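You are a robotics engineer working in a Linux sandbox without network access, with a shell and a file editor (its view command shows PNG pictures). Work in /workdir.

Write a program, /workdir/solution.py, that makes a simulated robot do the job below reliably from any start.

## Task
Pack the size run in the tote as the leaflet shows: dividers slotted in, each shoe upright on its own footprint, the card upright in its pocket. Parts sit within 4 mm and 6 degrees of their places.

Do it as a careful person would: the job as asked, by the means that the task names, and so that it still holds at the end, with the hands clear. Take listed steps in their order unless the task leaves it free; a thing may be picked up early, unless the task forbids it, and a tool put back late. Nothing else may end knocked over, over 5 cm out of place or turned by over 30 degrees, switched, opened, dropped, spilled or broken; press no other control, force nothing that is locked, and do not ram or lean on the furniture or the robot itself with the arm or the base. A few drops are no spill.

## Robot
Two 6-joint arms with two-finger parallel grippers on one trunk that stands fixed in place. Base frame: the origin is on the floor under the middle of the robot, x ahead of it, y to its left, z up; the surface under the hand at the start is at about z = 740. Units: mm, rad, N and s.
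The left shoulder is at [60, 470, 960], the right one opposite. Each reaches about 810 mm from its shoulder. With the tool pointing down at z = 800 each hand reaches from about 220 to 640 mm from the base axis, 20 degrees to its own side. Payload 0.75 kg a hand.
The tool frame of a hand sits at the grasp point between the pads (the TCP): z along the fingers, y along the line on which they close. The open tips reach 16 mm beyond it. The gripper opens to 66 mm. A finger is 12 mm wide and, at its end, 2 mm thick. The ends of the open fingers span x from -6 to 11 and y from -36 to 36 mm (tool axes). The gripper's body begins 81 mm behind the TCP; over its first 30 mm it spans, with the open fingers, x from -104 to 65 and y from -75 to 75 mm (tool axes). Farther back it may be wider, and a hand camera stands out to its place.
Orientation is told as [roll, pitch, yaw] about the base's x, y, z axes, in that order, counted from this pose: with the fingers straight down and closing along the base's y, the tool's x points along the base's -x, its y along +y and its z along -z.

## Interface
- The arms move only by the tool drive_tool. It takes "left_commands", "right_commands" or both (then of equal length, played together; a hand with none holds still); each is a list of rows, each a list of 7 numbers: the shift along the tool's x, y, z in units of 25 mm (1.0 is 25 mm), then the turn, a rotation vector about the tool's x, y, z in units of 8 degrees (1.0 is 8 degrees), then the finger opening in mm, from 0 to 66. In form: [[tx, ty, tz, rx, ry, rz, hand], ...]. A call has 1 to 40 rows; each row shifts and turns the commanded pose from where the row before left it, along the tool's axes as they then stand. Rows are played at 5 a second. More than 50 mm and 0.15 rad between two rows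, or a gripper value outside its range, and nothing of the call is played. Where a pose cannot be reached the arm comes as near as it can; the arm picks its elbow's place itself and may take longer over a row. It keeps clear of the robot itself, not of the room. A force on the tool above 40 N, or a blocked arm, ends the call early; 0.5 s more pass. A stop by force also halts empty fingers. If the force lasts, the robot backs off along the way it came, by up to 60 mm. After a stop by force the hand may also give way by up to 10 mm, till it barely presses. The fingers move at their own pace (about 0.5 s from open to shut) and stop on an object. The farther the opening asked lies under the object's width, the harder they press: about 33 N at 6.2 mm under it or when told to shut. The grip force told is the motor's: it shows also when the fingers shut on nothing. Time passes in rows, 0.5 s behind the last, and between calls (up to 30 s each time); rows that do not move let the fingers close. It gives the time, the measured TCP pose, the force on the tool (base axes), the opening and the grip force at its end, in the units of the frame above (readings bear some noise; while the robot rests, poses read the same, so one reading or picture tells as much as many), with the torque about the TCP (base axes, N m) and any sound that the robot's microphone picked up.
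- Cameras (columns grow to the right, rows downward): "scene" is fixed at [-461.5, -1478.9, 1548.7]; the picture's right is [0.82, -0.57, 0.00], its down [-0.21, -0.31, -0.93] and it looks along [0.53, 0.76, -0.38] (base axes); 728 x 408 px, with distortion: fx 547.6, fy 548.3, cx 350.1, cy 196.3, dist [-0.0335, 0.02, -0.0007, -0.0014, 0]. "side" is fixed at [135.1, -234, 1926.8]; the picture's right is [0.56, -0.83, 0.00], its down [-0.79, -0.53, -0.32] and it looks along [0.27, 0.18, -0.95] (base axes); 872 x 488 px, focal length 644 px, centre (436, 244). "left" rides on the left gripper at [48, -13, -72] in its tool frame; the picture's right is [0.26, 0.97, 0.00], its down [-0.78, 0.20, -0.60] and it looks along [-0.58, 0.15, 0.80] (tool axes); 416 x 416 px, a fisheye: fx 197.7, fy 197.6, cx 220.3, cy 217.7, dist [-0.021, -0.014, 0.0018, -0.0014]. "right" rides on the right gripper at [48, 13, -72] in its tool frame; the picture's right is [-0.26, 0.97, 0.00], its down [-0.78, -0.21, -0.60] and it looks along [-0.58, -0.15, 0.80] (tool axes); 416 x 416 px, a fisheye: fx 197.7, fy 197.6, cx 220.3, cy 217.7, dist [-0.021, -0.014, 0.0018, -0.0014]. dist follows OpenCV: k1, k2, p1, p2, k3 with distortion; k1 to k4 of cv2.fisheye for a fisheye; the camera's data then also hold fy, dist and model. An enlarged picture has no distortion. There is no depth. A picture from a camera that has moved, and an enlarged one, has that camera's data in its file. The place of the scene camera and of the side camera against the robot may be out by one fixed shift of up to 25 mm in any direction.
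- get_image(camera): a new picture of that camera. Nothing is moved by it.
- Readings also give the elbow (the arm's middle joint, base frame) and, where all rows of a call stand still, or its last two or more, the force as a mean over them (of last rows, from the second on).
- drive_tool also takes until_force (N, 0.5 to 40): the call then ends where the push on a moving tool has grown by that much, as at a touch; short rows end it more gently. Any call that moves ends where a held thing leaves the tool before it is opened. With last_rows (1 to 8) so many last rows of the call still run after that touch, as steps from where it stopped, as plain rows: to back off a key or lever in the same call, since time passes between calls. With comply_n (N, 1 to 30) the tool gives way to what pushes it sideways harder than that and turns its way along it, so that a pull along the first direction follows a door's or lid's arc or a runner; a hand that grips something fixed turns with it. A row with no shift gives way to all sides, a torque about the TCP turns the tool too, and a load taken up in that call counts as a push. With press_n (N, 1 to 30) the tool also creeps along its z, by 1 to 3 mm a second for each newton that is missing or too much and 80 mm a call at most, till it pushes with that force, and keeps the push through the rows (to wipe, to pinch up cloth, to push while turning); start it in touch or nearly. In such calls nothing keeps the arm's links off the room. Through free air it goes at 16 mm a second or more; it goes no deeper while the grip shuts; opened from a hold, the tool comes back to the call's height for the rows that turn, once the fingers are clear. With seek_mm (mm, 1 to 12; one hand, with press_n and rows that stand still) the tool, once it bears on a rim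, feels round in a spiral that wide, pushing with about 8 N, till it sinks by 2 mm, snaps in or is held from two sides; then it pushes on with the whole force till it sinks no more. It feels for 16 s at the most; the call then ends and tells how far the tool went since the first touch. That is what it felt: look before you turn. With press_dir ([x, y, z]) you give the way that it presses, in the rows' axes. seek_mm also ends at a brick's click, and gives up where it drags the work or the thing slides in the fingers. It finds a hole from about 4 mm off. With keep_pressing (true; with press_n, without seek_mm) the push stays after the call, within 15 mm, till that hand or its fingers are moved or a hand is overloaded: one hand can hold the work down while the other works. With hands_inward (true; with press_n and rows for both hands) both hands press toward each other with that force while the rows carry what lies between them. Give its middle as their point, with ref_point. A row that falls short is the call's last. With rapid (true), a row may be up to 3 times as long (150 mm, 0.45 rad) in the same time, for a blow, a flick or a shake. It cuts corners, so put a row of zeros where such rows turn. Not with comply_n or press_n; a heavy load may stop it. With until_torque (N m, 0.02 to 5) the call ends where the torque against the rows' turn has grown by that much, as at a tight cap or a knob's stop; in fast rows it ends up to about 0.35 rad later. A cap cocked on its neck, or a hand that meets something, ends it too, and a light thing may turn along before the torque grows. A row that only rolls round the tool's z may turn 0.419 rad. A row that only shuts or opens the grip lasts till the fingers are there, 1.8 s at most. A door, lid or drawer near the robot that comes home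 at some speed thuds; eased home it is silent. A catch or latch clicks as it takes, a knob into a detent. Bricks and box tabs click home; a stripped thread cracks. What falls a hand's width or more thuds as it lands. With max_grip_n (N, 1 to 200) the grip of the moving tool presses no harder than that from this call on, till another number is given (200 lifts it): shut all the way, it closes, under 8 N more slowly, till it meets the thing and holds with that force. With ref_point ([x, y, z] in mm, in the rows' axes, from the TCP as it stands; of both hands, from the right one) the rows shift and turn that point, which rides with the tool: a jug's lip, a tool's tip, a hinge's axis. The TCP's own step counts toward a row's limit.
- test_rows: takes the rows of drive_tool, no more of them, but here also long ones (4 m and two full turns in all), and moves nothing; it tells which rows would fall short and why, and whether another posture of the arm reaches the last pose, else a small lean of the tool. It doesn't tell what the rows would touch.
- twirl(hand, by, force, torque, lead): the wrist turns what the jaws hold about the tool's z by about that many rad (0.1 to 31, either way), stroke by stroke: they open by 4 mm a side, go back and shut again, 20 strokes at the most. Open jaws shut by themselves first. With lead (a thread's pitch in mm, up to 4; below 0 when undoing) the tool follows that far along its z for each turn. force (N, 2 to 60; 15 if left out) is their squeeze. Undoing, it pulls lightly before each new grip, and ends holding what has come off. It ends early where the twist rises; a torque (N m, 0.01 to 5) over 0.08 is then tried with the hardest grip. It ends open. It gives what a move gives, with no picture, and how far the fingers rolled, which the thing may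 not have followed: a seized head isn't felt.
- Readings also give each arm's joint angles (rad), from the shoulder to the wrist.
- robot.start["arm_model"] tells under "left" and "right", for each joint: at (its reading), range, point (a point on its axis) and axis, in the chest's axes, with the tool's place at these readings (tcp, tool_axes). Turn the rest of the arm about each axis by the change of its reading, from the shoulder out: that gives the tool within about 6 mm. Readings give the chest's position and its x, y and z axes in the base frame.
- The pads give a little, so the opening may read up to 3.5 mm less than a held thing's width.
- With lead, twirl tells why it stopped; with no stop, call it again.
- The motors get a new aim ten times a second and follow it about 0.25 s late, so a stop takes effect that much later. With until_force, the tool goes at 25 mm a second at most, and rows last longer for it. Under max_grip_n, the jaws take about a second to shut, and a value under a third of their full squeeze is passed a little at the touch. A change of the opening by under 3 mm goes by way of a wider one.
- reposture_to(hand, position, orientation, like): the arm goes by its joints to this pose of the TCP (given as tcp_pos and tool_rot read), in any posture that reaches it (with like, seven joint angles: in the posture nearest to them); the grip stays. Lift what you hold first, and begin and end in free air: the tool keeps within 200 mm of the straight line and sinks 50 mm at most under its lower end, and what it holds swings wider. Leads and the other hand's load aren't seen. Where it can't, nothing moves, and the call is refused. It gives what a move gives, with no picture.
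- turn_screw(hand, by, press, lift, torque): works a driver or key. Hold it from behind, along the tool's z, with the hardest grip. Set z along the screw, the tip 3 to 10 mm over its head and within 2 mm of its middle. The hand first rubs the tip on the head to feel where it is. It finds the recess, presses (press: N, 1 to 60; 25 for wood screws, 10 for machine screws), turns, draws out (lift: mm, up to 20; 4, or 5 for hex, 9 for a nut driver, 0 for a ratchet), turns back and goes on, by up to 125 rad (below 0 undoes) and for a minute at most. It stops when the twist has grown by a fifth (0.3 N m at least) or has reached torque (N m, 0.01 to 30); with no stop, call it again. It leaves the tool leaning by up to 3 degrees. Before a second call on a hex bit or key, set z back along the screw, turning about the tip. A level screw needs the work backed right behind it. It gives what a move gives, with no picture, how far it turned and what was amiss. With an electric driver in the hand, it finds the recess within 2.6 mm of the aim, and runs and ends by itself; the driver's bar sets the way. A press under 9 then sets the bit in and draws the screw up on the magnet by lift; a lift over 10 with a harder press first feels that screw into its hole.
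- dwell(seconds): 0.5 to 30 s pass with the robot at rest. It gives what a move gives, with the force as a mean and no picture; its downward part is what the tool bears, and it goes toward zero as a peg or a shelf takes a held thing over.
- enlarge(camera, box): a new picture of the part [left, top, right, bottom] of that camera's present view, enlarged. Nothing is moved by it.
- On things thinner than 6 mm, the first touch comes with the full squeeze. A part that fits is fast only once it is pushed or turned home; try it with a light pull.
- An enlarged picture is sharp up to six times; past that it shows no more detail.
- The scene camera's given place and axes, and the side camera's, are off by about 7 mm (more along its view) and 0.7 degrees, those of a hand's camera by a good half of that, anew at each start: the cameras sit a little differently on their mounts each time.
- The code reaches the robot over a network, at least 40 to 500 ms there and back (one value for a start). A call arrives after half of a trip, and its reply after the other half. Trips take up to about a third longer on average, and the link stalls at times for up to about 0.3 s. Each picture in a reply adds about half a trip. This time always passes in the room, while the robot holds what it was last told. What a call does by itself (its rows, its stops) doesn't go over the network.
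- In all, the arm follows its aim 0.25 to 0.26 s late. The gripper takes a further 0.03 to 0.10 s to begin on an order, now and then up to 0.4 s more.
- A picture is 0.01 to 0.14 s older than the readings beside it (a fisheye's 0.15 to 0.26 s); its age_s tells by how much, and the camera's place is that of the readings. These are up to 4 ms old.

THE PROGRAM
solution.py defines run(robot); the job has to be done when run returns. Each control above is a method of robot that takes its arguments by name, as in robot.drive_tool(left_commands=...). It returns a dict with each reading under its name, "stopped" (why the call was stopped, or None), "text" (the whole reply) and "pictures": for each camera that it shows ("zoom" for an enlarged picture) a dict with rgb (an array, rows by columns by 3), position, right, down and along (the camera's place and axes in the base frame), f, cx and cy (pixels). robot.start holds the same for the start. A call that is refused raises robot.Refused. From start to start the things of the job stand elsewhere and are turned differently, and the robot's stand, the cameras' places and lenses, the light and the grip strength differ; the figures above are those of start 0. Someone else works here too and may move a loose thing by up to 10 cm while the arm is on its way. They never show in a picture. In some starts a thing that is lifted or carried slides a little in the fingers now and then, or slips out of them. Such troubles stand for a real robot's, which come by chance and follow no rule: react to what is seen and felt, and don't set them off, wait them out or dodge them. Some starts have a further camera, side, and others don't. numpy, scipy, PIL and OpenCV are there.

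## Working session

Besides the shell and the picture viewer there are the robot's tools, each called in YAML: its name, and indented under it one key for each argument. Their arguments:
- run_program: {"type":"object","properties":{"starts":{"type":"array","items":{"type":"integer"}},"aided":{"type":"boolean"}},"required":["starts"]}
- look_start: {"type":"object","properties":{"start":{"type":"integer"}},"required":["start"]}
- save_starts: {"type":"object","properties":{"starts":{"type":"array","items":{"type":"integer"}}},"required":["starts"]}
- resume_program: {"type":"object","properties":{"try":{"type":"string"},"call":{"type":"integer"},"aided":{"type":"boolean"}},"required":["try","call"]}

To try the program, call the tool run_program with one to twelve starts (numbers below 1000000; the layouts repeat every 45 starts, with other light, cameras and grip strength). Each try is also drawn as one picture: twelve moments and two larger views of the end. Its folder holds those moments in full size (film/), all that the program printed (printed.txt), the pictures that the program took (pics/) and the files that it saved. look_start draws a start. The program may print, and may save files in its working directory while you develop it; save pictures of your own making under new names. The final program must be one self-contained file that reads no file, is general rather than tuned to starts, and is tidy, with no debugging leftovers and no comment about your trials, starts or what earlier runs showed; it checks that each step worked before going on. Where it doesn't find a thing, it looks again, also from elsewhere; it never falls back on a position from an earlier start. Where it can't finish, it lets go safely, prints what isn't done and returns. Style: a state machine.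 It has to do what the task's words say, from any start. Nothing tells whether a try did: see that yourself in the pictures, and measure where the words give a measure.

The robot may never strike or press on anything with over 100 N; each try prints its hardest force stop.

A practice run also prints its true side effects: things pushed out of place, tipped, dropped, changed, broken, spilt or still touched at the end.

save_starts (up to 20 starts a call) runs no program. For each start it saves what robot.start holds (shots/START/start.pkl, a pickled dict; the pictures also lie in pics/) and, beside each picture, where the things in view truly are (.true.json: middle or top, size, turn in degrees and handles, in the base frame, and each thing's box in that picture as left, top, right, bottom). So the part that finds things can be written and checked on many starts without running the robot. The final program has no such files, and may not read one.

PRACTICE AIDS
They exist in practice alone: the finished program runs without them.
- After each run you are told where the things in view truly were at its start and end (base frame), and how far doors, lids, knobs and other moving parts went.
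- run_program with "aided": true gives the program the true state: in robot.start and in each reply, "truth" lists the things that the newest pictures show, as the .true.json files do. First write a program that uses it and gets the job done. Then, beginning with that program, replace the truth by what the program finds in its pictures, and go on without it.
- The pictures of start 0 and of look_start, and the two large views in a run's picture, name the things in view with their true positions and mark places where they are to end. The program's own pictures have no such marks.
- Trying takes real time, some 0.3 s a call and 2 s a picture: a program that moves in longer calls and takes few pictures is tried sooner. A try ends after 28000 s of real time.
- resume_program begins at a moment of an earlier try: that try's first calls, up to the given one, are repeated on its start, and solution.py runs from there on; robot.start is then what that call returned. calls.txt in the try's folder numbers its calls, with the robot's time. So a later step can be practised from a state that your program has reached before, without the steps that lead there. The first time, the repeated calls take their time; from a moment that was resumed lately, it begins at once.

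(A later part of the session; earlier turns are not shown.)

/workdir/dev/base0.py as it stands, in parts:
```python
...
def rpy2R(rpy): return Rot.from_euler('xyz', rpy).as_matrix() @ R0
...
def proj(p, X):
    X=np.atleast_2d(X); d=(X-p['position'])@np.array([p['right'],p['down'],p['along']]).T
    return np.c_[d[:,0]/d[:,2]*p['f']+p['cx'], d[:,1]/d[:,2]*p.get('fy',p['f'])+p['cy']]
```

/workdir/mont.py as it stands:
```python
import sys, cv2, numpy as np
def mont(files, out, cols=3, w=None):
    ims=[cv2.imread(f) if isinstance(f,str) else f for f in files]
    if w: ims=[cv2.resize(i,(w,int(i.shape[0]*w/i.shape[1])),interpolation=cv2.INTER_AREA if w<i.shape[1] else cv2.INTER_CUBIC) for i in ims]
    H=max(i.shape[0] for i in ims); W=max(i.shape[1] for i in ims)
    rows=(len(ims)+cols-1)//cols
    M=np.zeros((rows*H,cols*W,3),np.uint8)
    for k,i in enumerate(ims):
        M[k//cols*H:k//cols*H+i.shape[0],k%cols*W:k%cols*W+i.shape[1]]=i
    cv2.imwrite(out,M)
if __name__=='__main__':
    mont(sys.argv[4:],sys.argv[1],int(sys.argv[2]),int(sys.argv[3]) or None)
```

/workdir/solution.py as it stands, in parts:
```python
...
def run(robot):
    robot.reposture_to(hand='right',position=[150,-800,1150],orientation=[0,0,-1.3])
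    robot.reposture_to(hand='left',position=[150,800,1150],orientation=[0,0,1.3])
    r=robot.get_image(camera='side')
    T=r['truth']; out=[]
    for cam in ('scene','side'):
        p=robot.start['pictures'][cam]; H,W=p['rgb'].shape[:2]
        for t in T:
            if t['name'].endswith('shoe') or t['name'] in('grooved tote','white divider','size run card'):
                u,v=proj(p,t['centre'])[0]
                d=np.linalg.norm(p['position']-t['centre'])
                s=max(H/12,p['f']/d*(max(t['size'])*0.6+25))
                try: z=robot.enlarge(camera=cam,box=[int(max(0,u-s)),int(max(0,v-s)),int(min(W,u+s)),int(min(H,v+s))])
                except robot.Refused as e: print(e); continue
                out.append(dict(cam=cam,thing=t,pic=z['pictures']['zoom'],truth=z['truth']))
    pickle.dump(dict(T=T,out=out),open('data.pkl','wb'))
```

View /workdir/tmp/a.png

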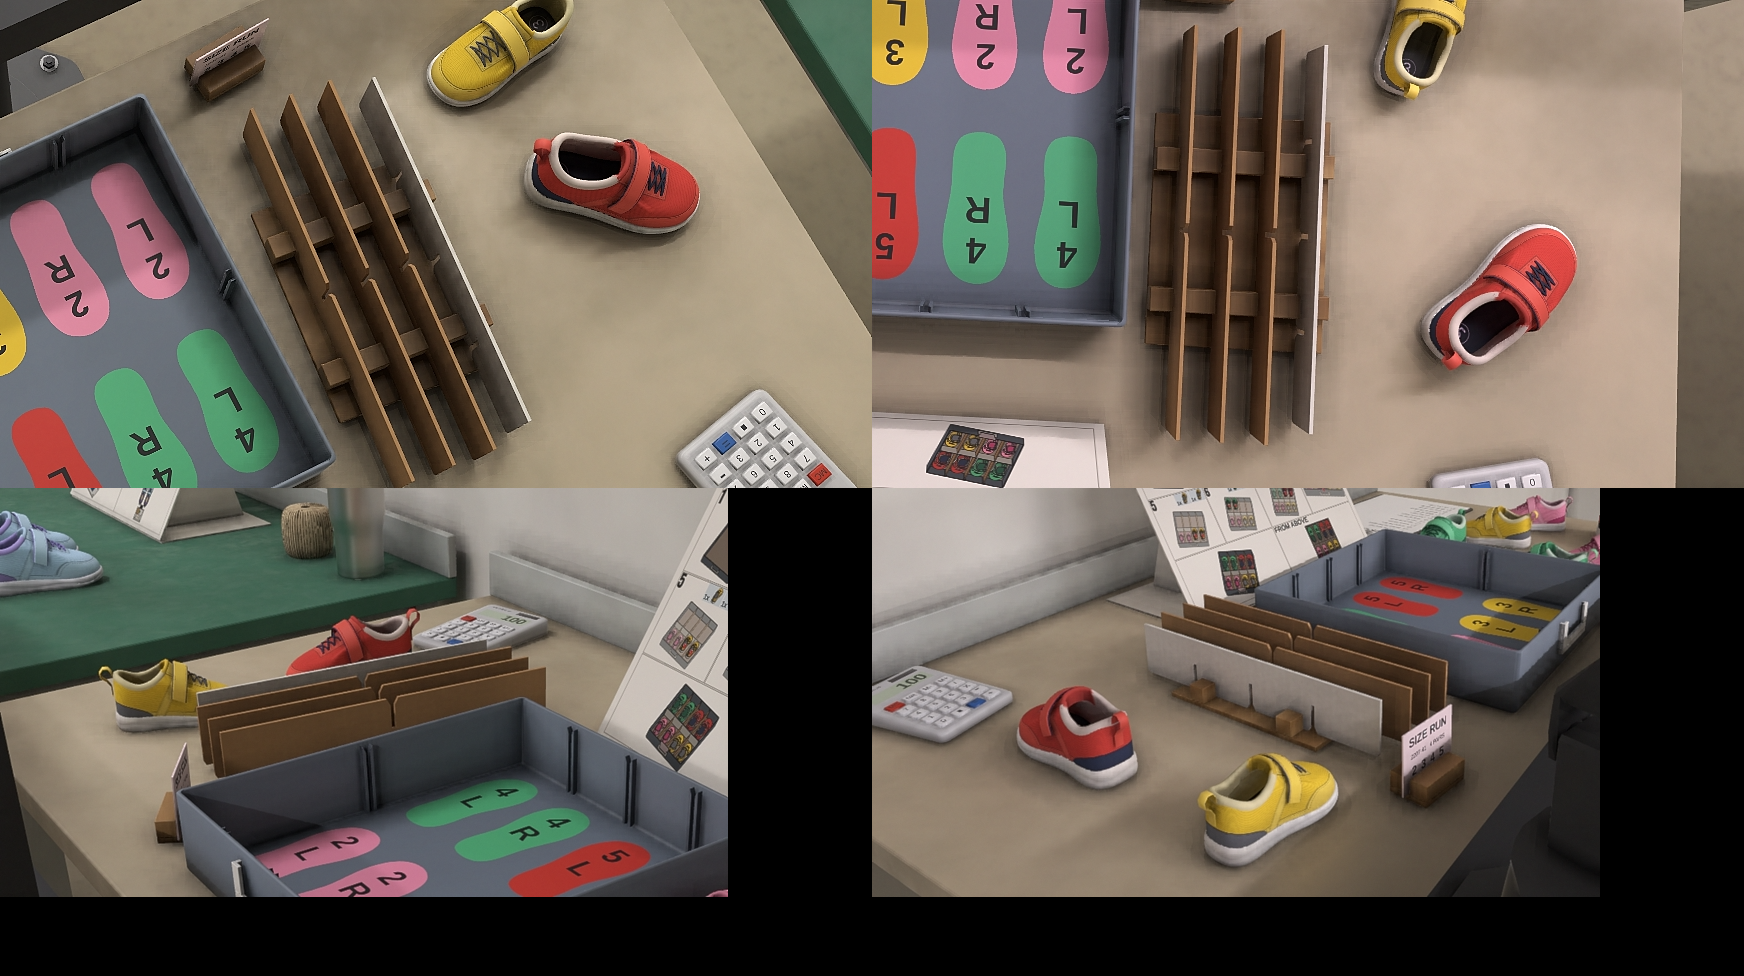

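```bash
cd /workdir; cat >> dev/base0.py <<'E'
UP,UPA,FORE,HAND=305.85,0.1959,300.0,199.8
SH={'left':np.array([60.,470,960]),'right':np.array([60.,-470,960])}
def Rz(a): c,s=np.cos(a),np.sin(a); return np.array([[c,-s,0],[s,c,0],[0,0,1.]])
def Ry(a): c,s=np.cos(a),np.sin(a); return np.array([[c,0,s],[0,1.,0],[-s,0,c]])
def Rx(a): c,s=np.cos(a),np.sin(a); return np.array([[1.,0,0],[0,c,-s],[0,s,c]])
def fk(h,q):
    R1=Rz(q[0]); e=SH[h]+R1@Ry(q[1]+UPA)[:,2]*UP; R3=R1@Ry(q[1]+q[2]); w=e+R3[:,2]*FORE
    R=R3@Rz(q[3])@Ry(q[4])@Rz(q[5]); return w+R[:,2]*HAND,R
def ik(h,p,R):
    w=p-R[:,2]*HAND-SH[h]; d=np.linalg.norm(w)
    if d>UP+FORE: return None
    q1=np.arctan2(w[1],w[0]); bend=np.arccos((d*d-UP*UP-FORE*FORE)/(2*UP*FORE))
    a=np.arctan2(np.hypot(w[0],w[1]),w[2])-np.arctan2(FORE*np.sin(bend),UP+FORE*np.cos(bend))
    q2=a-UPA; q3=bend+UPA; M=(Rz(q1)@Ry(q2+q3)).T@R
    return np.array([q1,q2,q3,np.arctan2(M[1,2],M[0,2]),np.arccos(M[2,2]),np.arctan2(M[2,1],-M[2,0])])
def qread(r,h):
    q=np.array(r[h+'_joint angles'])[[0,1,3,4,5,6]]
    return q*[-1,1,1,-1,1,-1] if h=='left' else q
E
cat dev/base0.py > solution.py; cat >> solution.py <<'E'
def run(robot):
    tote=[t for t in robot.start['truth'] if t['name']=='grooved tote'][0]
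    C=np.array(tote['centre'])+[3.5,0,-36]
    out=[]; rng=np.random.default_rng(1)
    park={'right':([150,-800,1150],[0,0,-1.3]),'left':([150,800,1150],[0,0,1.3])}
    for h in park: robot.reposture_to(hand=h,position=park[h][0],orientation=park[h][1])
    for cam in ('scene','side'):
        p=robot.start['pictures'][cam]; H,W=p['rgb'].shape[:2]
        for off,size in [((0,0,30),250),((-178,0,40),60),((172,0,40),110),((0,160,40),60),((0,-160,40),60)]:
            u,v=proj(p,C+off)[0]; s=max(H/12,p['f']/np.linalg.norm(p['position']-C)*size)
            z=robot.enlarge(camera=cam,box=[int(max(0,u-s)),int(max(0,v-s)),int(min(W,u+s)),int(min(H,v+s))])
            out.append(dict(cam=cam,tag=str(off),pic=z['pictures']['zoom']))
    for h in park:
        n=0
        robot.reposture_to(hand=h,position=[350,SH[h][1]*.5,1050],orientation=[0,0,0])
        while n<36:
            p=C+[rng.uniform(-220,60),rng.uniform(-200,200),rng.uniform(130,300)]
            rpy=[rng.uniform(-.5,.5),rng.uniform(-.6,.4),rng.uniform(-1.4,1.4)]
            R=rpy2R(rpy); q=ik(h,p,R)
            if q is None or q[2]<0.35: continue
            c=p+R@[48,0,-72]; a=R@[-.3,0,.95]; hit=c+a*(744-c[2])/a[2]
            if np.abs(hit-C)[:2].max()>110: continue
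            try: r=robot.reposture_to(hand=h,position=list(p),orientation=rpy)
            except robot.Refused as e: print(e); continue
            r=robot.dwell(seconds=1.0)
            out.append(dict(cam=h,tag='rand',r=r,cmd=(p,R),pic=robot.get_image(camera=h)['pictures'][h])); n+=1
            if n%6==0: out.append(dict(cam=h,tag='randzoom',r=r,cmd=(p,R),pic=robot.enlarge(camera=h,box=[130,70,310,250])['pictures']['zoom']))
        robot.reposture_to(hand=h,position=[350,SH[h][1]*.5,1050],orientation=[0,0,0])
        robot.reposture_to(hand=h,position=[500,SH[h][1],1200],orientation=[0,-1.0,0])
        for g in (66,45,20,0):
            r=robot.drive_tool(**{h+'_commands':[[0,0,0,0,0,0,g]]*4})
            out.append(dict(cam=h,tag='finger%d'%g,r=r,pic=robot.get_image(camera=h)['pictures'][h]))
            out.append(dict(cam=h,tag='fingerzoom%d'%g,r=r,pic=robot.enlarge(camera=h,box=[125,110,315,300])['pictures']['zoom']))
        robot.drive_tool(**{h+'_commands':[[0,0,0,0,0,0,66]]})
        robot.reposture_to(hand=h,position=park[h][0],orientation=park[h][1])
    pickle.dump(dict(T=robot.start['truth'],C=C,out=out),open('data.pkl','wb'))
E
```

```text
(no output)
```

run_program:
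  starts: [14,4,5]
  aided: true

```text
start 14: the program ran to its end; ended at 349 s after 274 calls; force stops 0; side effects: none; picture: runs/006_start14/film.png
truly, at the start (base frame, mm): brown divider middle [489.0, 112.0, 776.0], turned 0.0 degrees; brown divider middle [490.0, 148.0, 776.0], turned 0.0 degrees; brown divider middle [490.0, 184.0, 776.0], turned 0.0 degrees; white divider middle [490.0, 220.0, 776.0], turned 0.0 degrees; pink shoe middle [259.0, -436.0, 771.0], turned -90.0 degrees; pink shoe middle [491.0, -335.0, 771.0], turned -105.0 degrees; yellow shoe middle [303.0, 314.0, 773.0], turned 72.0 degrees; yellow shoe middle [459.0, -602.0, 773.0], turned 113.0 degrees; green shoe middle [296.0, -326.0, 775.0], turned -95.0 degrees; green shoe middle [497.0, -472.0, 775.0], turned 95.0 degrees; red shoe middle [274.0, -576.0, 778.0], turned -109.0 degrees; red shoe middle [536.0, 386.0, 777.0], turned 42.0 degrees; size run card middle [272.0, 123.0, 776.0], turned -91.0 degrees; grooved tote middle [391.0, -100.0, 776.0], turned -90.0 degrees; shoe strap middle [304.0, -327.0, 793.0], turned to -0.0 degrees (shut 0.0, open 110.0); card stand middle [271.0, 123.0, 751.0], turned -91.0 degrees
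truly, at the end (base frame, mm): brown divider middle [489.0, 112.0, 776.0], turned 0.0 degrees; brown divider middle [490.0, 148.0, 776.0], turned 0.0 degrees; brown divider middle [490.0, 184.0, 776.0], turned 0.0 degrees; white divider middle [490.0, 220.0, 776.0], turned 0.0 degrees; pink shoe middle [259.0, -436.0, 771.0], turned -90.0 degrees; pink shoe middle [491.0, -335.0, 771.0], turned -105.0 degrees; yellow shoe middle [303.0, 314.0, 773.0], turned 72.0 degrees; yellow shoe middle [459.0, -602.0, 773.0], turned 113.0 degrees; green shoe middle [296.0, -326.0, 775.0], turned -95.0 degrees; green shoe middle [497.0, -472.0, 775.0], turned 95.0 degrees; red shoe middle [274.0, -576.0, 778.0], turned -109.0 degrees; red shoe middle [536.0, 386.0, 777.0], turned 42.0 degrees; size run card middle [272.0, 123.0, 776.0], turned -91.0 degrees; shoe strap middle [282.0, -579.0, 796.0], turned to -0.0 degrees (shut 0.0, open 110.0)
truly, parts that move: shoe strap turns from 0 (shut) to 110 (open) degrees: -0 at the start, -0 to -0 on the way, -0 at the end; shoe strap turns from 0 (shut) to 110 (open) degrees: -0 at the start, -0 to -0 on the way, -0 at the end; shoe strap turns from 0 (shut) to 110 (open) degrees: -0 at the start, -0 to -0 on the way, -0 at the end; shoe strap turns from 0 (shut) to 110 (open) degrees: -0 at the start, -0 to -0 on the way, -0 at the end; shoe strap turns from 0 (shut) to 110 (open) degrees: -0 at the start, -0 to -0 on the way, -0 at the end; shoe strap turns from 0 (shut) to 110 (open) degrees: -0 at the start, -0 to -0 on the way, -0 at the end; shoe strap turns from 0 (shut) to 110 (open) degrees: -0 at the start, -0 to -0 on the way, -0 at the end; shoe strap turns from 0 (shut) to 110 (open) degrees: -0 at the start, -0 to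 -0 on the way, -0 at the end

start 4: the program ran to its end; ended at 320 s after 274 calls; force stops 0; side effects: none; picture: runs/006_start4/film.png
truly, at the start (base frame, mm): brown divider middle [492.0, 176.0, 776.0], turned -5.0 degrees; brown divider middle [495.0, 212.0, 776.0], turned -5.0 degrees; brown divider middle [498.0, 248.0, 776.0], turned -5.0 degrees; white divider middle [501.0, 284.0, 776.0], turned -5.0 degrees; pink shoe middle [384.0, -373.0, 771.0], turned -96.0 degrees; pink shoe middle [516.0, -272.0, 771.0], turned -87.0 degrees; yellow shoe middle [353.0, 434.0, 773.0], turned -173.0 degrees; yellow shoe middle [574.0, -540.0, 773.0], turned 161.0 degrees; green shoe middle [334.0, -276.0, 775.0], turned -92.0 degrees; green shoe middle [562.0, -375.0, 775.0], turned 89.0 degrees; red shoe middle [373.0, -462.0, 778.0], turned 95.0 degrees; red shoe middle [506.0, 454.0, 777.0], turned -38.0 degrees; size run card middle [257.0, 206.0, 776.0], turned -84.0 degrees; card stand middle [256.0, 205.0, 751.0], turned -84.0 degrees; grooved tote middle [441.0, -50.0, 776.0], turned -90.0 degrees; shoe strap middle [354.0, 426.0, 790.0], turned to -0.0 degrees (shut 0.0, open 110.0)
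truly, at the end (base frame, mm): brown divider middle [492.0, 176.0, 776.0], turned -5.0 degrees; brown divider middle [495.0, 212.0, 776.0], turned -5.0 degrees; brown divider middle [498.0, 248.0, 776.0], turned -5.0 degrees; white divider middle [501.0, 284.0, 776.0], turned -5.0 degrees; pink shoe middle [384.0, -373.0, 771.0], turned -96.0 degrees; pink shoe middle [516.0, -272.0, 771.0], turned -87.0 degrees; yellow shoe middle [353.0, 434.0, 773.0], turned -173.0 degrees; yellow shoe middle [574.0, -540.0, 773.0], turned 161.0 degrees; green shoe middle [334.0, -276.0, 775.0], turned -92.0 degrees; green shoe middle [562.0, -375.0, 775.0], turned 89.0 degrees; red shoe middle [373.0, -462.0, 778.0], turned 95.0 degrees; red shoe middle [506.0, 454.0, 777.0], turned -38.0 degrees; size run card middle [257.0, 206.0, 776.0], turned -84.0 degrees
truly, parts that move: shoe strap turns from 0 (shut) to 110 (open) degrees: -0 at the start, -0 to -0 on the way, -0 at the end; shoe strap turns from 0 (shut) to 110 (open) degrees: -0 at the start, -0 to -0 on the way, -0 at the end; shoe strap turns from 0 (shut) to 110 (open) degrees: -0 at the start, -0 to -0 on the way, -0 at the end; shoe strap turns from 0 (shut) to 110 (open) degrees: -0 at the start, -0 to -0 on the way, -0 at the end; shoe strap turns from 0 (shut) to 110 (open) degrees: -0 at the start, -0 to -0 on the way, -0 at the end; shoe strap turns from 0 (shut) to 110 (open) degrees: -0 at the start, -0 to -0 on the way, -0 at the end; shoe strap turns from 0 (shut) to 110 (open) degrees: -0 at the start, -0 to -0 on the way, -0 at the end; shoe strap turns from 0 (shut) to 110 (open) degrees: -0 at the start, -0 to -0 on the way, -0 at the end

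start 5: the program ran to its end; ended at 282 s after 274 calls; force stops 0; side effects: none; picture: runs/006_start5/film.png
truly, at the start (base frame, mm): brown divider middle [538.0, 195.0, 776.0], turned -7.0 degrees; brown divider middle [543.0, 231.0, 776.0], turned -7.0 degrees; brown divider middle [548.0, 267.0, 776.0], turned -7.0 degrees; white divider middle [552.0, 302.0, 776.0], turned -7.0 degrees; pink shoe middle [305.0, -421.0, 771.0], turned -147.0 degrees; pink shoe middle [544.0, -290.0, 771.0], turned 95.0 degrees; yellow shoe middle [329.0, 426.0, 773.0], turned -86.0 degrees; yellow shoe middle [561.0, -535.0, 773.0], turned 49.0 degrees; green shoe middle [338.0, -285.0, 775.0], turned -91.0 degrees; green shoe middle [481.0, -408.0, 775.0], turned 83.0 degrees; red shoe middle [354.0, -576.0, 778.0], turned -81.0 degrees; red shoe middle [593.0, 459.0, 777.0], turned -15.0 degrees; size run card middle [320.0, 260.0, 776.0], turned -104.0 degrees; grooved tote middle [441.0, -50.0, 776.0], turned -90.0 degrees; shoe strap middle [337.0, 427.0, 790.0], turned to -0.0 degrees (shut 0.0, open 110.0); shoe strap middle [595.0, 467.0, 796.0], turned to -0.0 degrees (shut 0.0, open 110.0)
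truly, at the end (base frame, mm): brown divider middle [538.0, 195.0, 776.0], turned -7.0 degrees; brown divider middle [543.0, 231.0, 776.0], turned -7.0 degrees; brown divider middle [548.0, 267.0, 776.0], turned -7.0 degrees; white divider middle [552.0, 302.0, 776.0], turned -7.0 degrees; pink shoe middle [305.0, -421.0, 771.0], turned -147.0 degrees; pink shoe middle [544.0, -290.0, 771.0], turned 95.0 degrees; yellow shoe middle [329.0, 426.0, 773.0], turned -86.0 degrees; yellow shoe middle [561.0, -535.0, 773.0], turned 49.0 degrees; green shoe middle [338.0, -285.0, 775.0], turned -91.0 degrees; green shoe middle [481.0, -408.0, 775.0], turned 83.0 degrees; red shoe middle [354.0, -576.0, 778.0], turned -81.0 degrees; red shoe middle [593.0, 459.0, 777.0], turned -15.0 degrees; size run card middle [320.0, 260.0, 776.0], turned -104.0 degrees
truly, parts that move: shoe strap turns from 0 (shut) to 110 (open) degrees: -0 at the start, -0 to -0 on the way, -0 at the end; shoe strap turns from 0 (shut) to 110 (open) degrees: -0 at the start, -0 to -0 on the way, -0 at the end; shoe strap turns from 0 (shut) to 110 (open) degrees: -0 at the start, -0 to -0 on the way, -0 at the end; shoe strap turns from 0 (shut) to 110 (open) degrees: -0 at the start, -0 to -0 on the way, -0 at the end; shoe strap turns from 0 (shut) to 110 (open) degrees: -0 at the start, -0 to -0 on the way, -0 at the end; shoe strap turns from 0 (shut) to 110 (open) degrees: -0 at the start, -0 to -0 on the way, -0 at the end; shoe strap turns from 0 (shut) to 110 (open) degrees: -0 at the start, -0 to -0 on the way, -0 at the end; shoe strap turns from 0 (shut) to 110 (open) degrees: -0 at the start, -0 to -0 on the way, -0 at the end
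```

```bash
cd /workdir; df -h . | tail -1; python3 - <<'E'
import pickle,cv2,numpy as np
from mont import mont
D=pickle.load(open(f'runs/006_start14/data.pkl','rb'))
O=D['out']
ims=[o['pic']['rgb'][:,:,::-1] for o in O if o['tag']=='rand'][::18]+[o['pic']['rgb'][:,:,::-1] for o in O if o['tag'].startswith('finger') and o['cam']=='right']
mont(ims,'tmp/a.png',4)
ims=[o['pic']['rgb'][:,:,::-1] for o in O if o['cam']=='side'][:2]
D=pickle.load(open(f'runs/006_start5/data.pkl','rb'))
ims+=[o['pic']['rgb'][:,:,::-1] for o in D['out'] if o['cam']=='scene'][1:4:2]
mont(ims,'tmp/b.png',2,872)
E
```

```text
/dev/vda        252G  2.0G   80G   3% /
```

View /workdir/tmp/a.png

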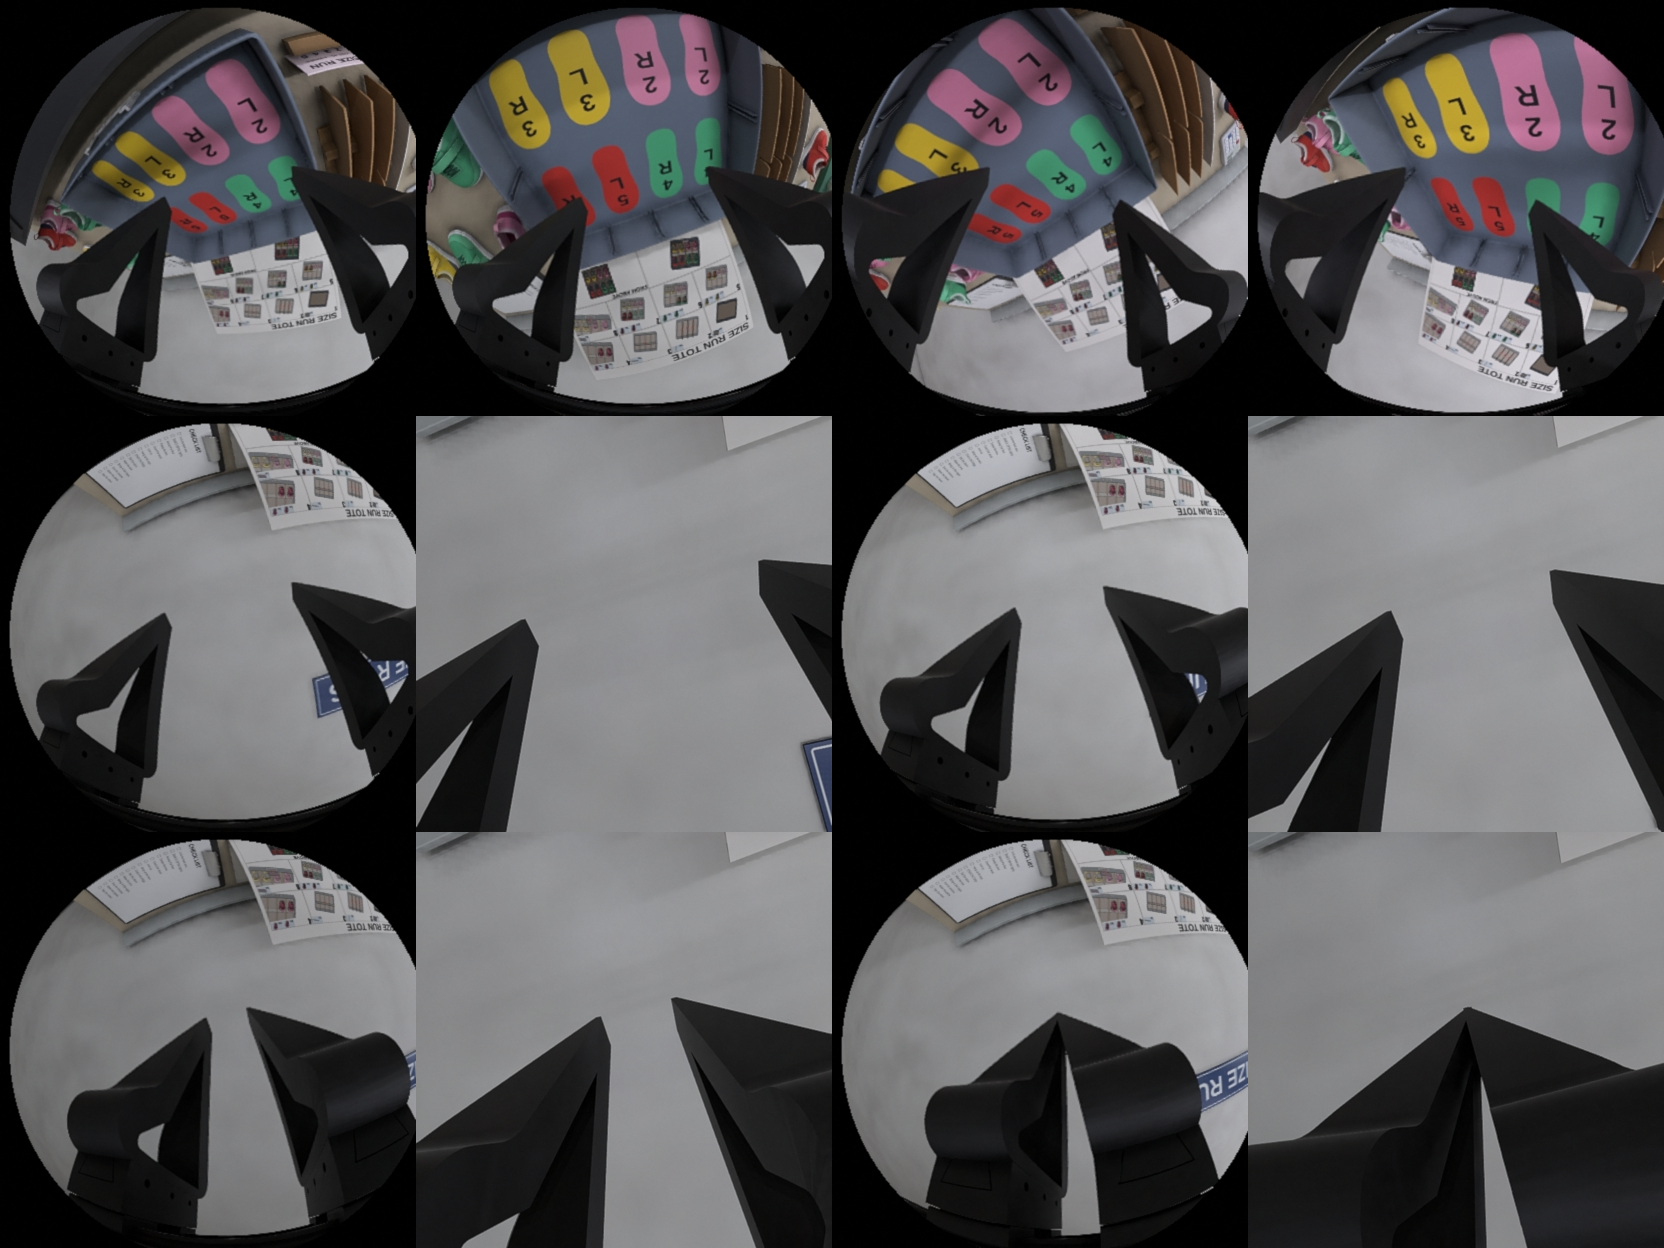

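View /workdir/tmp/b.png

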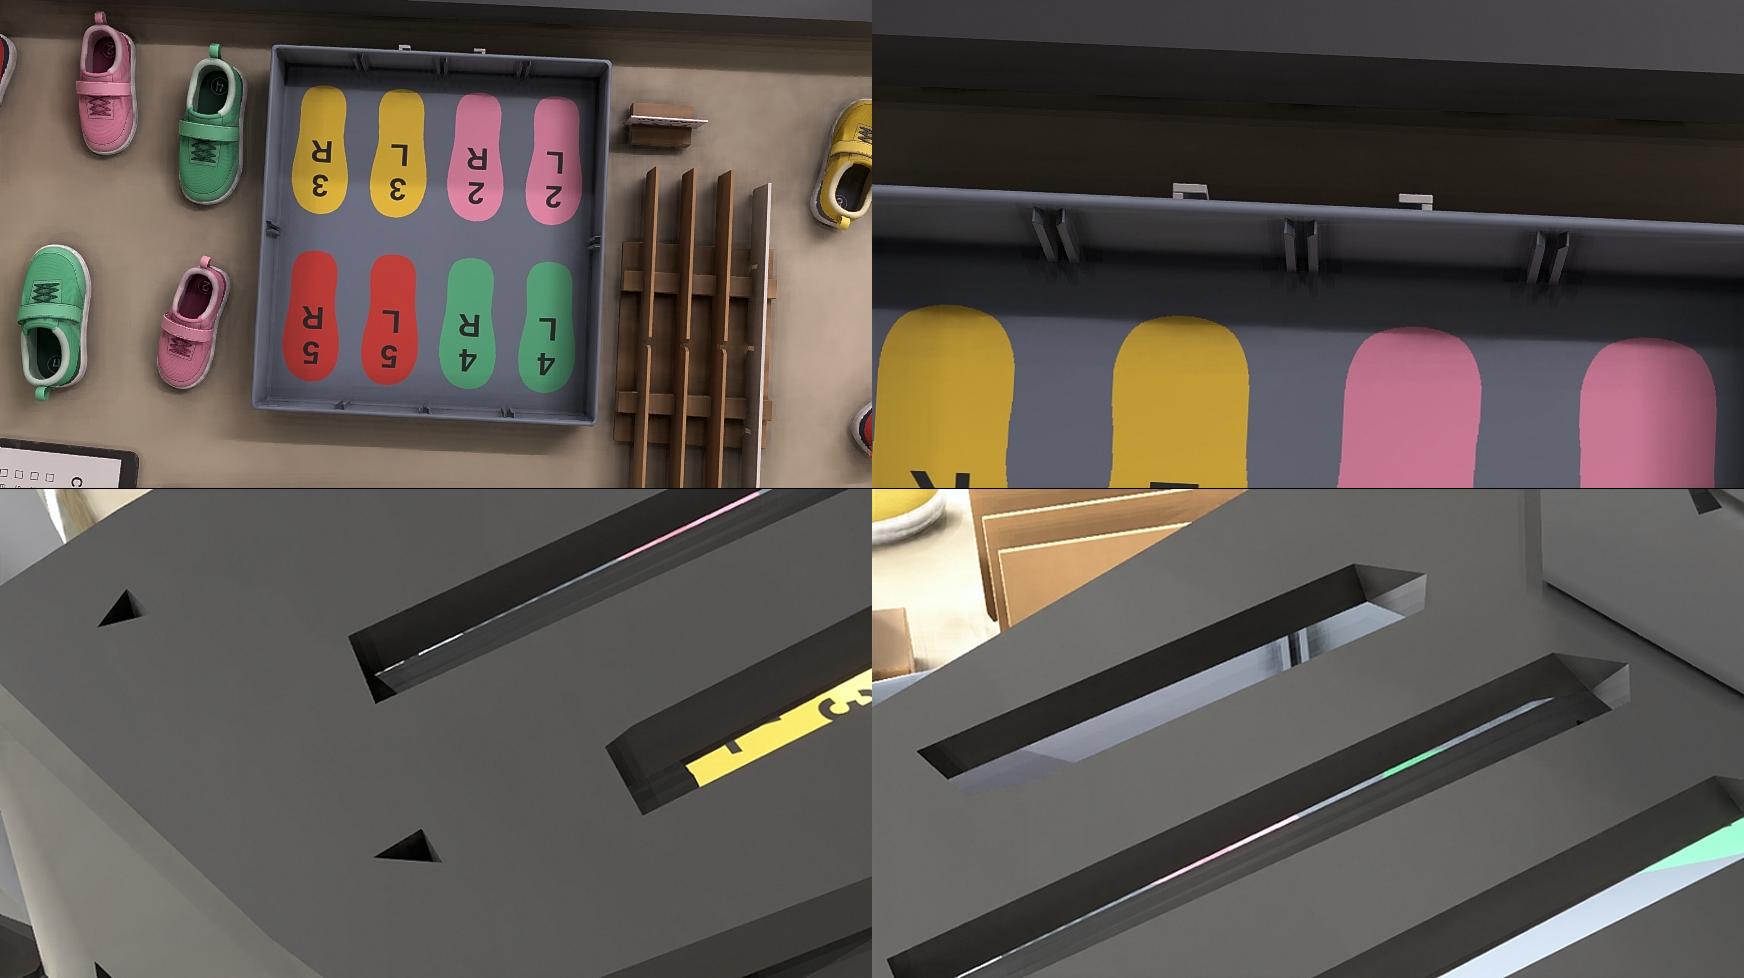

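```bash
cd /workdir; cat > dev/foot.py <<'E'
import pickle,cv2,numpy as np
from scipy.optimize import least_squares
from scipy.spatial.transform import Rotation as Rot
from scipy.ndimage import map_coordinates
np.set_printoptions(precision=2,suppress=True,linewidth=200)
shapes=[]
for s in (14,4,5):
    D=pickle.load(open(f'runs/006_start{s}/data.pkl','rb')); C=D['C']
    p=[o for o in D['out'] if o['cam']=='side'][0]['pic']; im=p['rgb'].astype(float)+4
    R0=Rot.from_matrix(np.array([p['right'],p['down'],p['along']]).T).as_matrix()
    def pr(x,X):
        d=(X+C-p['position']-x[:3])@(R0@Rot.from_rotvec(x[3:6]).as_matrix()); return d[:,:2]/d[:,2:]*p['f']+[p['cx'],p['cy']]
    br=cv2.GaussianBlur(np.log(im[...,2]/im[...,0]),(0,0),0.7)
    t=np.linspace(-.9,.9,60); L,W=175.5,164.5; o=np.ones(60)
    X=np.vstack([np.c_[L*o,W*t,71*o],np.c_[-L*o,W*t,71*o],np.c_[L*t,W*o,71*o],np.c_[L*t,-W*o,71*o]]); N=np.repeat([[1,0,0],[-1,0,0],[0,1,0],[0,-1,0]],60,0)
    vis=((p['position']-C-X)*N).sum(1)>0; X[vis,2]=1
    x=np.zeros(6)
    for rad in (35,15,6,3,3):
        uv=pr(x,X); n=pr(x,X+N)-uv; n/=np.linalg.norm(n,axis=1)[:,None]
        k=np.arange(-rad,rad+.01,.1); P=uv[:,None]+k[None,:,None]*n[:,None]
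        v=map_coordinates(br,[P[...,1],P[...,0]],order=3,mode='nearest'); g=v[:,:-20]-v[:,20:]; tg=uv+n*k[10:-10][g.argmax(1)][:,None]
        r=least_squares(lambda x:np.r_[((pr(x,X)-tg)*n).sum(1),x[:3]/25],x,loss='cauchy',f_scale=rad/6,x_scale=[1,1,1,1e-3,1e-3,1e-3]); x=r.x
    print(s,x[:3],np.degrees(x[3:]),np.median(r.fun[:240].reshape(4,60),1))
    gx,gy=np.meshgrid(np.arange(-190,190,.25),np.arange(-180,180,.25),indexing='ij')
    uv=pr(x,np.c_[gx.ravel(),gy.ravel(),np.full(gx.size,4.)]).reshape(*gx.shape,2).astype(np.float32)
    rect=cv2.remap(p['rgb'],uv[...,0],uv[...,1],cv2.INTER_CUBIC).astype(float)+4
    l=np.log(rect); l-=l.mean(2,keepdims=True); d=np.linalg.norm(l-l[760,720],axis=2)
    m=((d>.3)&(abs(gx)<165)&(abs(gy)<155)).astype(np.uint8)
    cs=[c[:,0][:,::-1]*.25-[190,180] for c in cv2.findContours(m,cv2.RETR_EXTERNAL,cv2.CHAIN_APPROX_NONE)[0] if cv2.contourArea(c)>60000]
    for c in sorted(cs,key=lambda c:(c[:,0].mean()>0,-c[:,1].mean())):
        print('  ',(c.max(0)+c.min(0))/2,c.max(0)-c.min(0))
        if s!=5:
            j=round((120-c[:,1].mean())/80); c=c-(c.max(0)+c.min(0))/2; shapes.append(c*[1,1 if j%2==0 else -1])
    if s==14: cv2.imwrite('tmp/a.png',cv2.resize(rect[::-1,::-1,::-1],None,fx=.5,fy=.5))
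for xx in (-66,-64,-60,-55,-50,-40,-30,-20,-10,0,10,20,30,40,50,55,60,64,66):
    a=np.array([[c[abs(c[:,0]-xx)<.3][:,1].min(),c[abs(c[:,0]-xx)<.3][:,1].max()] for c in shapes if (abs(c[:,0]-xx)<.3).any()]); print(xx,np.median(a,0),a.std(0))
pickle.dump(shapes,open('tmp/shapes.pkl','wb'))
E
python3 dev/foot.py
```

```text
14 [206.78 -83.75 -78.86] [10.13  4.6   1.02] [-0.88 -0.02 -0.06  0.01]
   [-92.12 118.38] [135.25  56.75]
   [-92.88  38.88] [134.75  55.25]
   [-93.12 -37.62] [136.25  57.25]
   [ -93.75 -115.25] [135.5  56.5]
   [ 78.25 110.5 ] [127.5  54.5]
   [77.  33.5] [127.   53.5]
   [ 75.62 -41.38] [128.75  55.25]
   [  74.25 -116.88] [128.    54.75]
4 [ 221.35  -26.59 -110.53] [11.44 -3.84  1.34] [ 0.05 -0.    0.35  0.  ]
   [-91.62 117.5 ] [140.75  56.5 ]
   [-91.88  38.  ] [140.75  55.  ]
   [-91.62 -39.5 ] [143.25  58.  ]
   [ -91.75 -118.  ] [143.   57.5]
   [ 85.5  108.38] [131.5   53.75]
   [85.12 31.5 ] [131.25  53.5 ]
   [ 84.75 -43.38] [133.5   55.75]
   [  84.38 -119.38] [133.25  55.25]
5 [-14.29  -9.76 -13.22] [0.42 0.13 0.13] [ 0.09  0.1  -0.1  -0.1 ]
   [-85.12 119.  ] [130.75  56.5 ]
   [-85.38  39.  ] [130.25  56.  ]
   [-85.12 -39.25] [132.75  58.5 ]
   [ -85.25 -118.88] [133.    58.25]
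   [ 84.75 118.75] [130.5  56. ]
   [84.62 38.88] [130.25  55.75]
   [ 84.5 -39.5] [133.  58.]
   [  84.38 -119.25] [132.75  58.  ]
-66 [-10.62  10.5 ] [5.42 4.38]
-64 [-13.88  14.  ] [5.54 5.37]
-60 [-17.44  17.88] [3.11 3.42]
-55 [-20.44  21.19] [2.71 2.86]
-50 [-21.81  22.56] [2.41 2.61]
-40 [-22.56  23.44] [2.14 2.37]
-30 [-22.25  23.56] [1.84 1.99]
-20 [-21.75  23.31] [1.57 1.77]
-10 [-21.75  23.94] [1.28 1.48]
0 [-23.12  25.12] [1.01 1.13]
10 [-24.88  26.25] [0.78 0.97]
20 [-26.62  27.38] [0.65 0.85]
30 [-27.62  27.56] [0.63 0.71]
40 [-26.81  26.31] [0.89 0.92]
50 [-24.94  23.06] [1.35 1.37]
55 [-22.75  20.38] [1.73 1.75]
60 [-19.38  16.25] [2.61 2.82]
64 [-14.62  10.38] [5.32 5.25]
66 [-12.62   8.12] [4.56 5.05][ WARN:0@1.352] global loadsave.cpp:1063 imwrite_ Unsupported depth image for selected encoder is fallbacked to CV_8U.
```

```bash
cd /workdir; cat > dev/ba0.py <<'E'
# first poses from footprints only
import pickle,cv2,numpy as np,sys
sys.path.insert(0,'dev')
from base0 import *
from scipy.optimize import least_squares
from scipy.ndimage import map_coordinates
from scipy.interpolate import splprep,splev
def project(p,d):
    if p.get('model')=='fisheye':
        r=np.hypot(d[...,0],d[...,1])+1e-9; th=np.arctan2(r,d[...,2]); k=p['dist']; t2=np.minimum(th,1.3)**2
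        s=th*(1+t2*(k[0]+t2*(k[1]+t2*(k[2]+t2*k[3]))))/r
    else: s=1/np.maximum(d[...,2],1e-3)
    return np.stack([d[...,0]*s*p['f']+p['cx'],d[...,1]*s*p.get('fy',p['f'])+p['cy']],-1)
PRO=np.array([[.55,.25],[.22,-1.3],[-.8,-.35],[1.3,0],[-.07,.19],[.13,-.19],[.39,-.52],[0,0]])
xs=[-65.5,-64,-60,-55,-50,-40,-30,-20,-10,0,10,20,30,40,50,55,60,64]
lo=[0,-10,-16.5,-20.2,-21.8,-22.5,-22.2,-21.7,-21.8,-23.1,-24.9,-26.6,-27.6,-26.8,-24.9,-22.7,-18.5,-10]
hi=[0,10,17,21,22.5,23.4,23.5,23.3,23.9,25.1,26.2,27.4,27.6,26.3,23,20.2,15.5,7]
pts=np.array(list(zip(xs,lo))+[(65.5,-2)]+list(zip(xs,hi))[::-1])
tck,_=splprep(pts.T,s=0,per=1); u=np.arange(40)/40
S=np.array(splev(u,tck)).T; Tn=np.array(splev(u,tck,der=1)).T; N=np.c_[Tn[:,1],-Tn[:,0]]; N/=np.linalg.norm(N,axis=1)[:,None]
def model(S=S,px=85,py=79.3):
    X=[];NN=[];L=[]
    for i in range(8):
        m=[1,1 if i%2==0 else -1]
        X.append(np.c_[S*m+[px*(1 if i>3 else -1),py*(1.5-i%4)],np.full(40,4.)]); NN.append(np.c_[N*m,np.zeros(40)]); L+=[i//2]*40
    return np.vstack(X),np.vstack(NN),np.array(L)
def classes(rgb):
    l=np.log(cv2.GaussianBlur(rgb.astype(np.float32),(0,0),.6)+6); uv=np.dstack([l[...,0]-l[...,1],l[...,2]-l[...,1]])
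    lab=np.linalg.norm(uv[:,:,None]-PRO,axis=3).argmin(2); lab[rgb.max(2)<38]=8; return lab
def fit(p,C):
    X,NN,L=model(); lab=classes(p['rgb']); H,W=lab.shape; img=p['rgb'].astype(np.float32)
    R0=Rot.from_matrix(np.array([p['right'],p['down'],p['along']]).T).as_matrix()
    pr=lambda x,X: project(p,(X+C-p['position']-x[:3])@(R0@Rot.from_rotvec(x[3:6]).as_matrix()))
    def look(uv): return lab[np.clip(uv[...,1].round().astype(int),0,H-1),np.clip(uv[...,0].round().astype(int),0,W-1)]
    def score(x): return (look(pr(x,X[::2]-5*NN[::2]))==L[::2]).sum()-(look(pr(x,X[::2]+5*NN[::2]))==L[::2]).sum()
    rng=np.random.default_rng(0); x=np.zeros(6); best=score(x)
    for sc in (1,.5,.25,.12):
        for c in x+rng.normal(size=(150,6))*sc*[8,8,8,.04,.04,.04]:
            s=score(c)
            if s>best: best,x=s,c
    for rad in (12,6,3,2):
        uv=pr(x,X); tg=pr(x,X+np.c_[-NN[:,1],NN[:,0],NN[:,2]])-uv; n=np.c_[tg[:,1],-tg[:,0]]; n/=np.linalg.norm(n,axis=1)[:,None]
        n*=np.sign(((pr(x,X+NN)-uv)*n).sum(1))[:,None]
        k=np.arange(-rad-3,rad+3.01,.25); P=uv[:,None]+k[None,:,None]*n[:,None]
        cs=np.cumsum(look(P)==L[:,None],1); g=2*cs[:,12:-12]-cs[:,:-24]-cs[:,24:]; t=k[12:-12][g.argmax(1)]; ok=g.max(1)>8
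        for _ in range(2):
            P=(uv[:,None]+(t[:,None]+np.linspace(-3,3,25))[...,None]*n[:,None]).astype(np.float32); v=cv2.remap(img,P[...,0],P[...,1],cv2.INTER_LINEAR)
            a,b=v[:,:2].mean(1),v[:,-2:].mean(1); al=((v-b[:,None])*(a-b)[:,None]).sum(2)/(((a-b)**2).sum(1)[:,None]+1); t=t+np.clip((al.mean(1)-.5)*6.25,-1.5,1.5)
        ok&=np.isin(look(P[:,-1]),(4,7))&(uv>5).all(1)&(uv<[W-5,H-5]).all(1)
        tg=(uv+n*t[:,None])[ok]; n=n[ok]
        r=least_squares(lambda x:np.r_[((pr(x,X[ok])-tg)*n).sum(1),x[:3]/25],x,loss='cauchy',f_scale=rad/4,x_scale=[1,1,1,1e-2,1e-2,1e-2]); x=r.x
    return dict(c=p['position']+x[:3],R=R0@Rot.from_rotvec(x[3:6]).as_matrix(),x=x,ok=ok,tg=tg,n=n,rms=np.median(abs(r.fun))*1.5,R0=R0)
if __name__=='__main__':
  for s in (14,4,5):
    D=pickle.load(open(f'runs/006_start{s}/data.pkl','rb')); out=[]
    for i,o in enumerate(D['out']):
        if o['tag'] in('rand','randzoom'):
            o['fit']=f=fit(o['pic'],D['C']); out.append(o)
            if i%9==0: print(s,o['cam'],o['tag'],f['x'][:3],np.degrees(f['R0']@f['x'][3:]),f['ok'].sum(),'%.2f'%f['rms'])
    pickle.dump(dict(C=D['C'],T=D['T'],out=out),open(f'tmp/fit{s}.pkl','wb'))
E
time python3 dev/ba0.py
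```

```text
14 right rand [-0.6  -4.75  4.04] [ 1.4   2.95 -2.88] 254 0.35
14 right rand [-4.07 -4.75  2.99] [ 1.94  2.5  -3.01] 249 0.37
14 right rand [-2.71 -5.03  3.6 ] [ 1.61  2.9  -2.46] 249 0.31
14 right rand [ 1.07 -6.28  4.71] [ 1.02  2.44 -1.6 ] 294 0.33
14 left rand [ 0.09 -2.43 -1.68] [-0.85 -0.63  0.62] 302 0.33
14 left rand [-3.12 -4.27 -3.86] [-0.05  0.22  0.16] 289 0.39
14 left rand [-2.44 -4.68 -3.29] [-0.32 -0.09  0.32] 277 0.45
14 left rand [-0.79 -2.49 -2.33] [-0.89 -0.33  0.5 ] 309 0.29
14 left rand [-1.28 -3.39 -5.18] [ 0.27 -0.17  0.37] 263 0.45
4 right rand [-1.15  1.97  3.95] [-0.74 -1.2   1.46] 269 0.36
4 right rand [-1.56  0.13  2.41] [-0.85 -1.41  1.26] 281 0.36
4 right rand [1.09 1.6  0.62] [-1.38 -0.79  0.99] 268 0.37
4 right rand [-1.51  1.84  3.24] [-0.71 -1.43  1.04] 298 0.34
4 left rand [ 8.27  5.87 -8.33] [ 0.24 -1.06  0.3 ] 230 0.34
4 left rand [ 9.75  3.08 -7.47] [ 0.26 -1.24  0.28] 231 0.37
4 left rand [  6.02 -12.    -8.11] [ 0.43 -0.6   0.36] 235 0.49
4 left rand [ 9.52 -3.82 -9.96] [ 0.44 -0.85  0.27] 254 0.38
4 left rand [ 8.83 -7.31 -9.46] [-0.02 -1.19  0.22] 233 0.44
5 right rand [ 12.35 -11.39  -1.09] [-3.07  2.55 -3.37] 248 0.37
5 right rand [12.7  -8.4  -1.42] [-2.54  3.82 -1.4 ] 259 0.34
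5 right rand [10.05 -7.45  9.21] [0.17 3.92 0.46] 293 0.37
5 right rand [10.28 -8.89  0.55] [-2.83  2.95 -2.12] 293 0.35
5 left rand [-2.35  4.42  1.35] [ 0.89 -0.74 -3.51] 305 0.35
5 left rand [-1.79  2.93  1.78] [ 1.19 -0.48 -3.38] 319 0.35
5 left rand [2.81 1.52 0.64] [ 0.33 -1.81 -3.39] 295 0.41
5 left rand [ 0.03  4.16 -0.2 ] [ 0.6  -1.8  -3.44] 298 0.36
5 left rand [0.71 2.01 1.43] [ 0.89 -1.27 -3.52] 287 0.40
real	0m38.175s
user	0m36.103s
sys	0m2.248s
```

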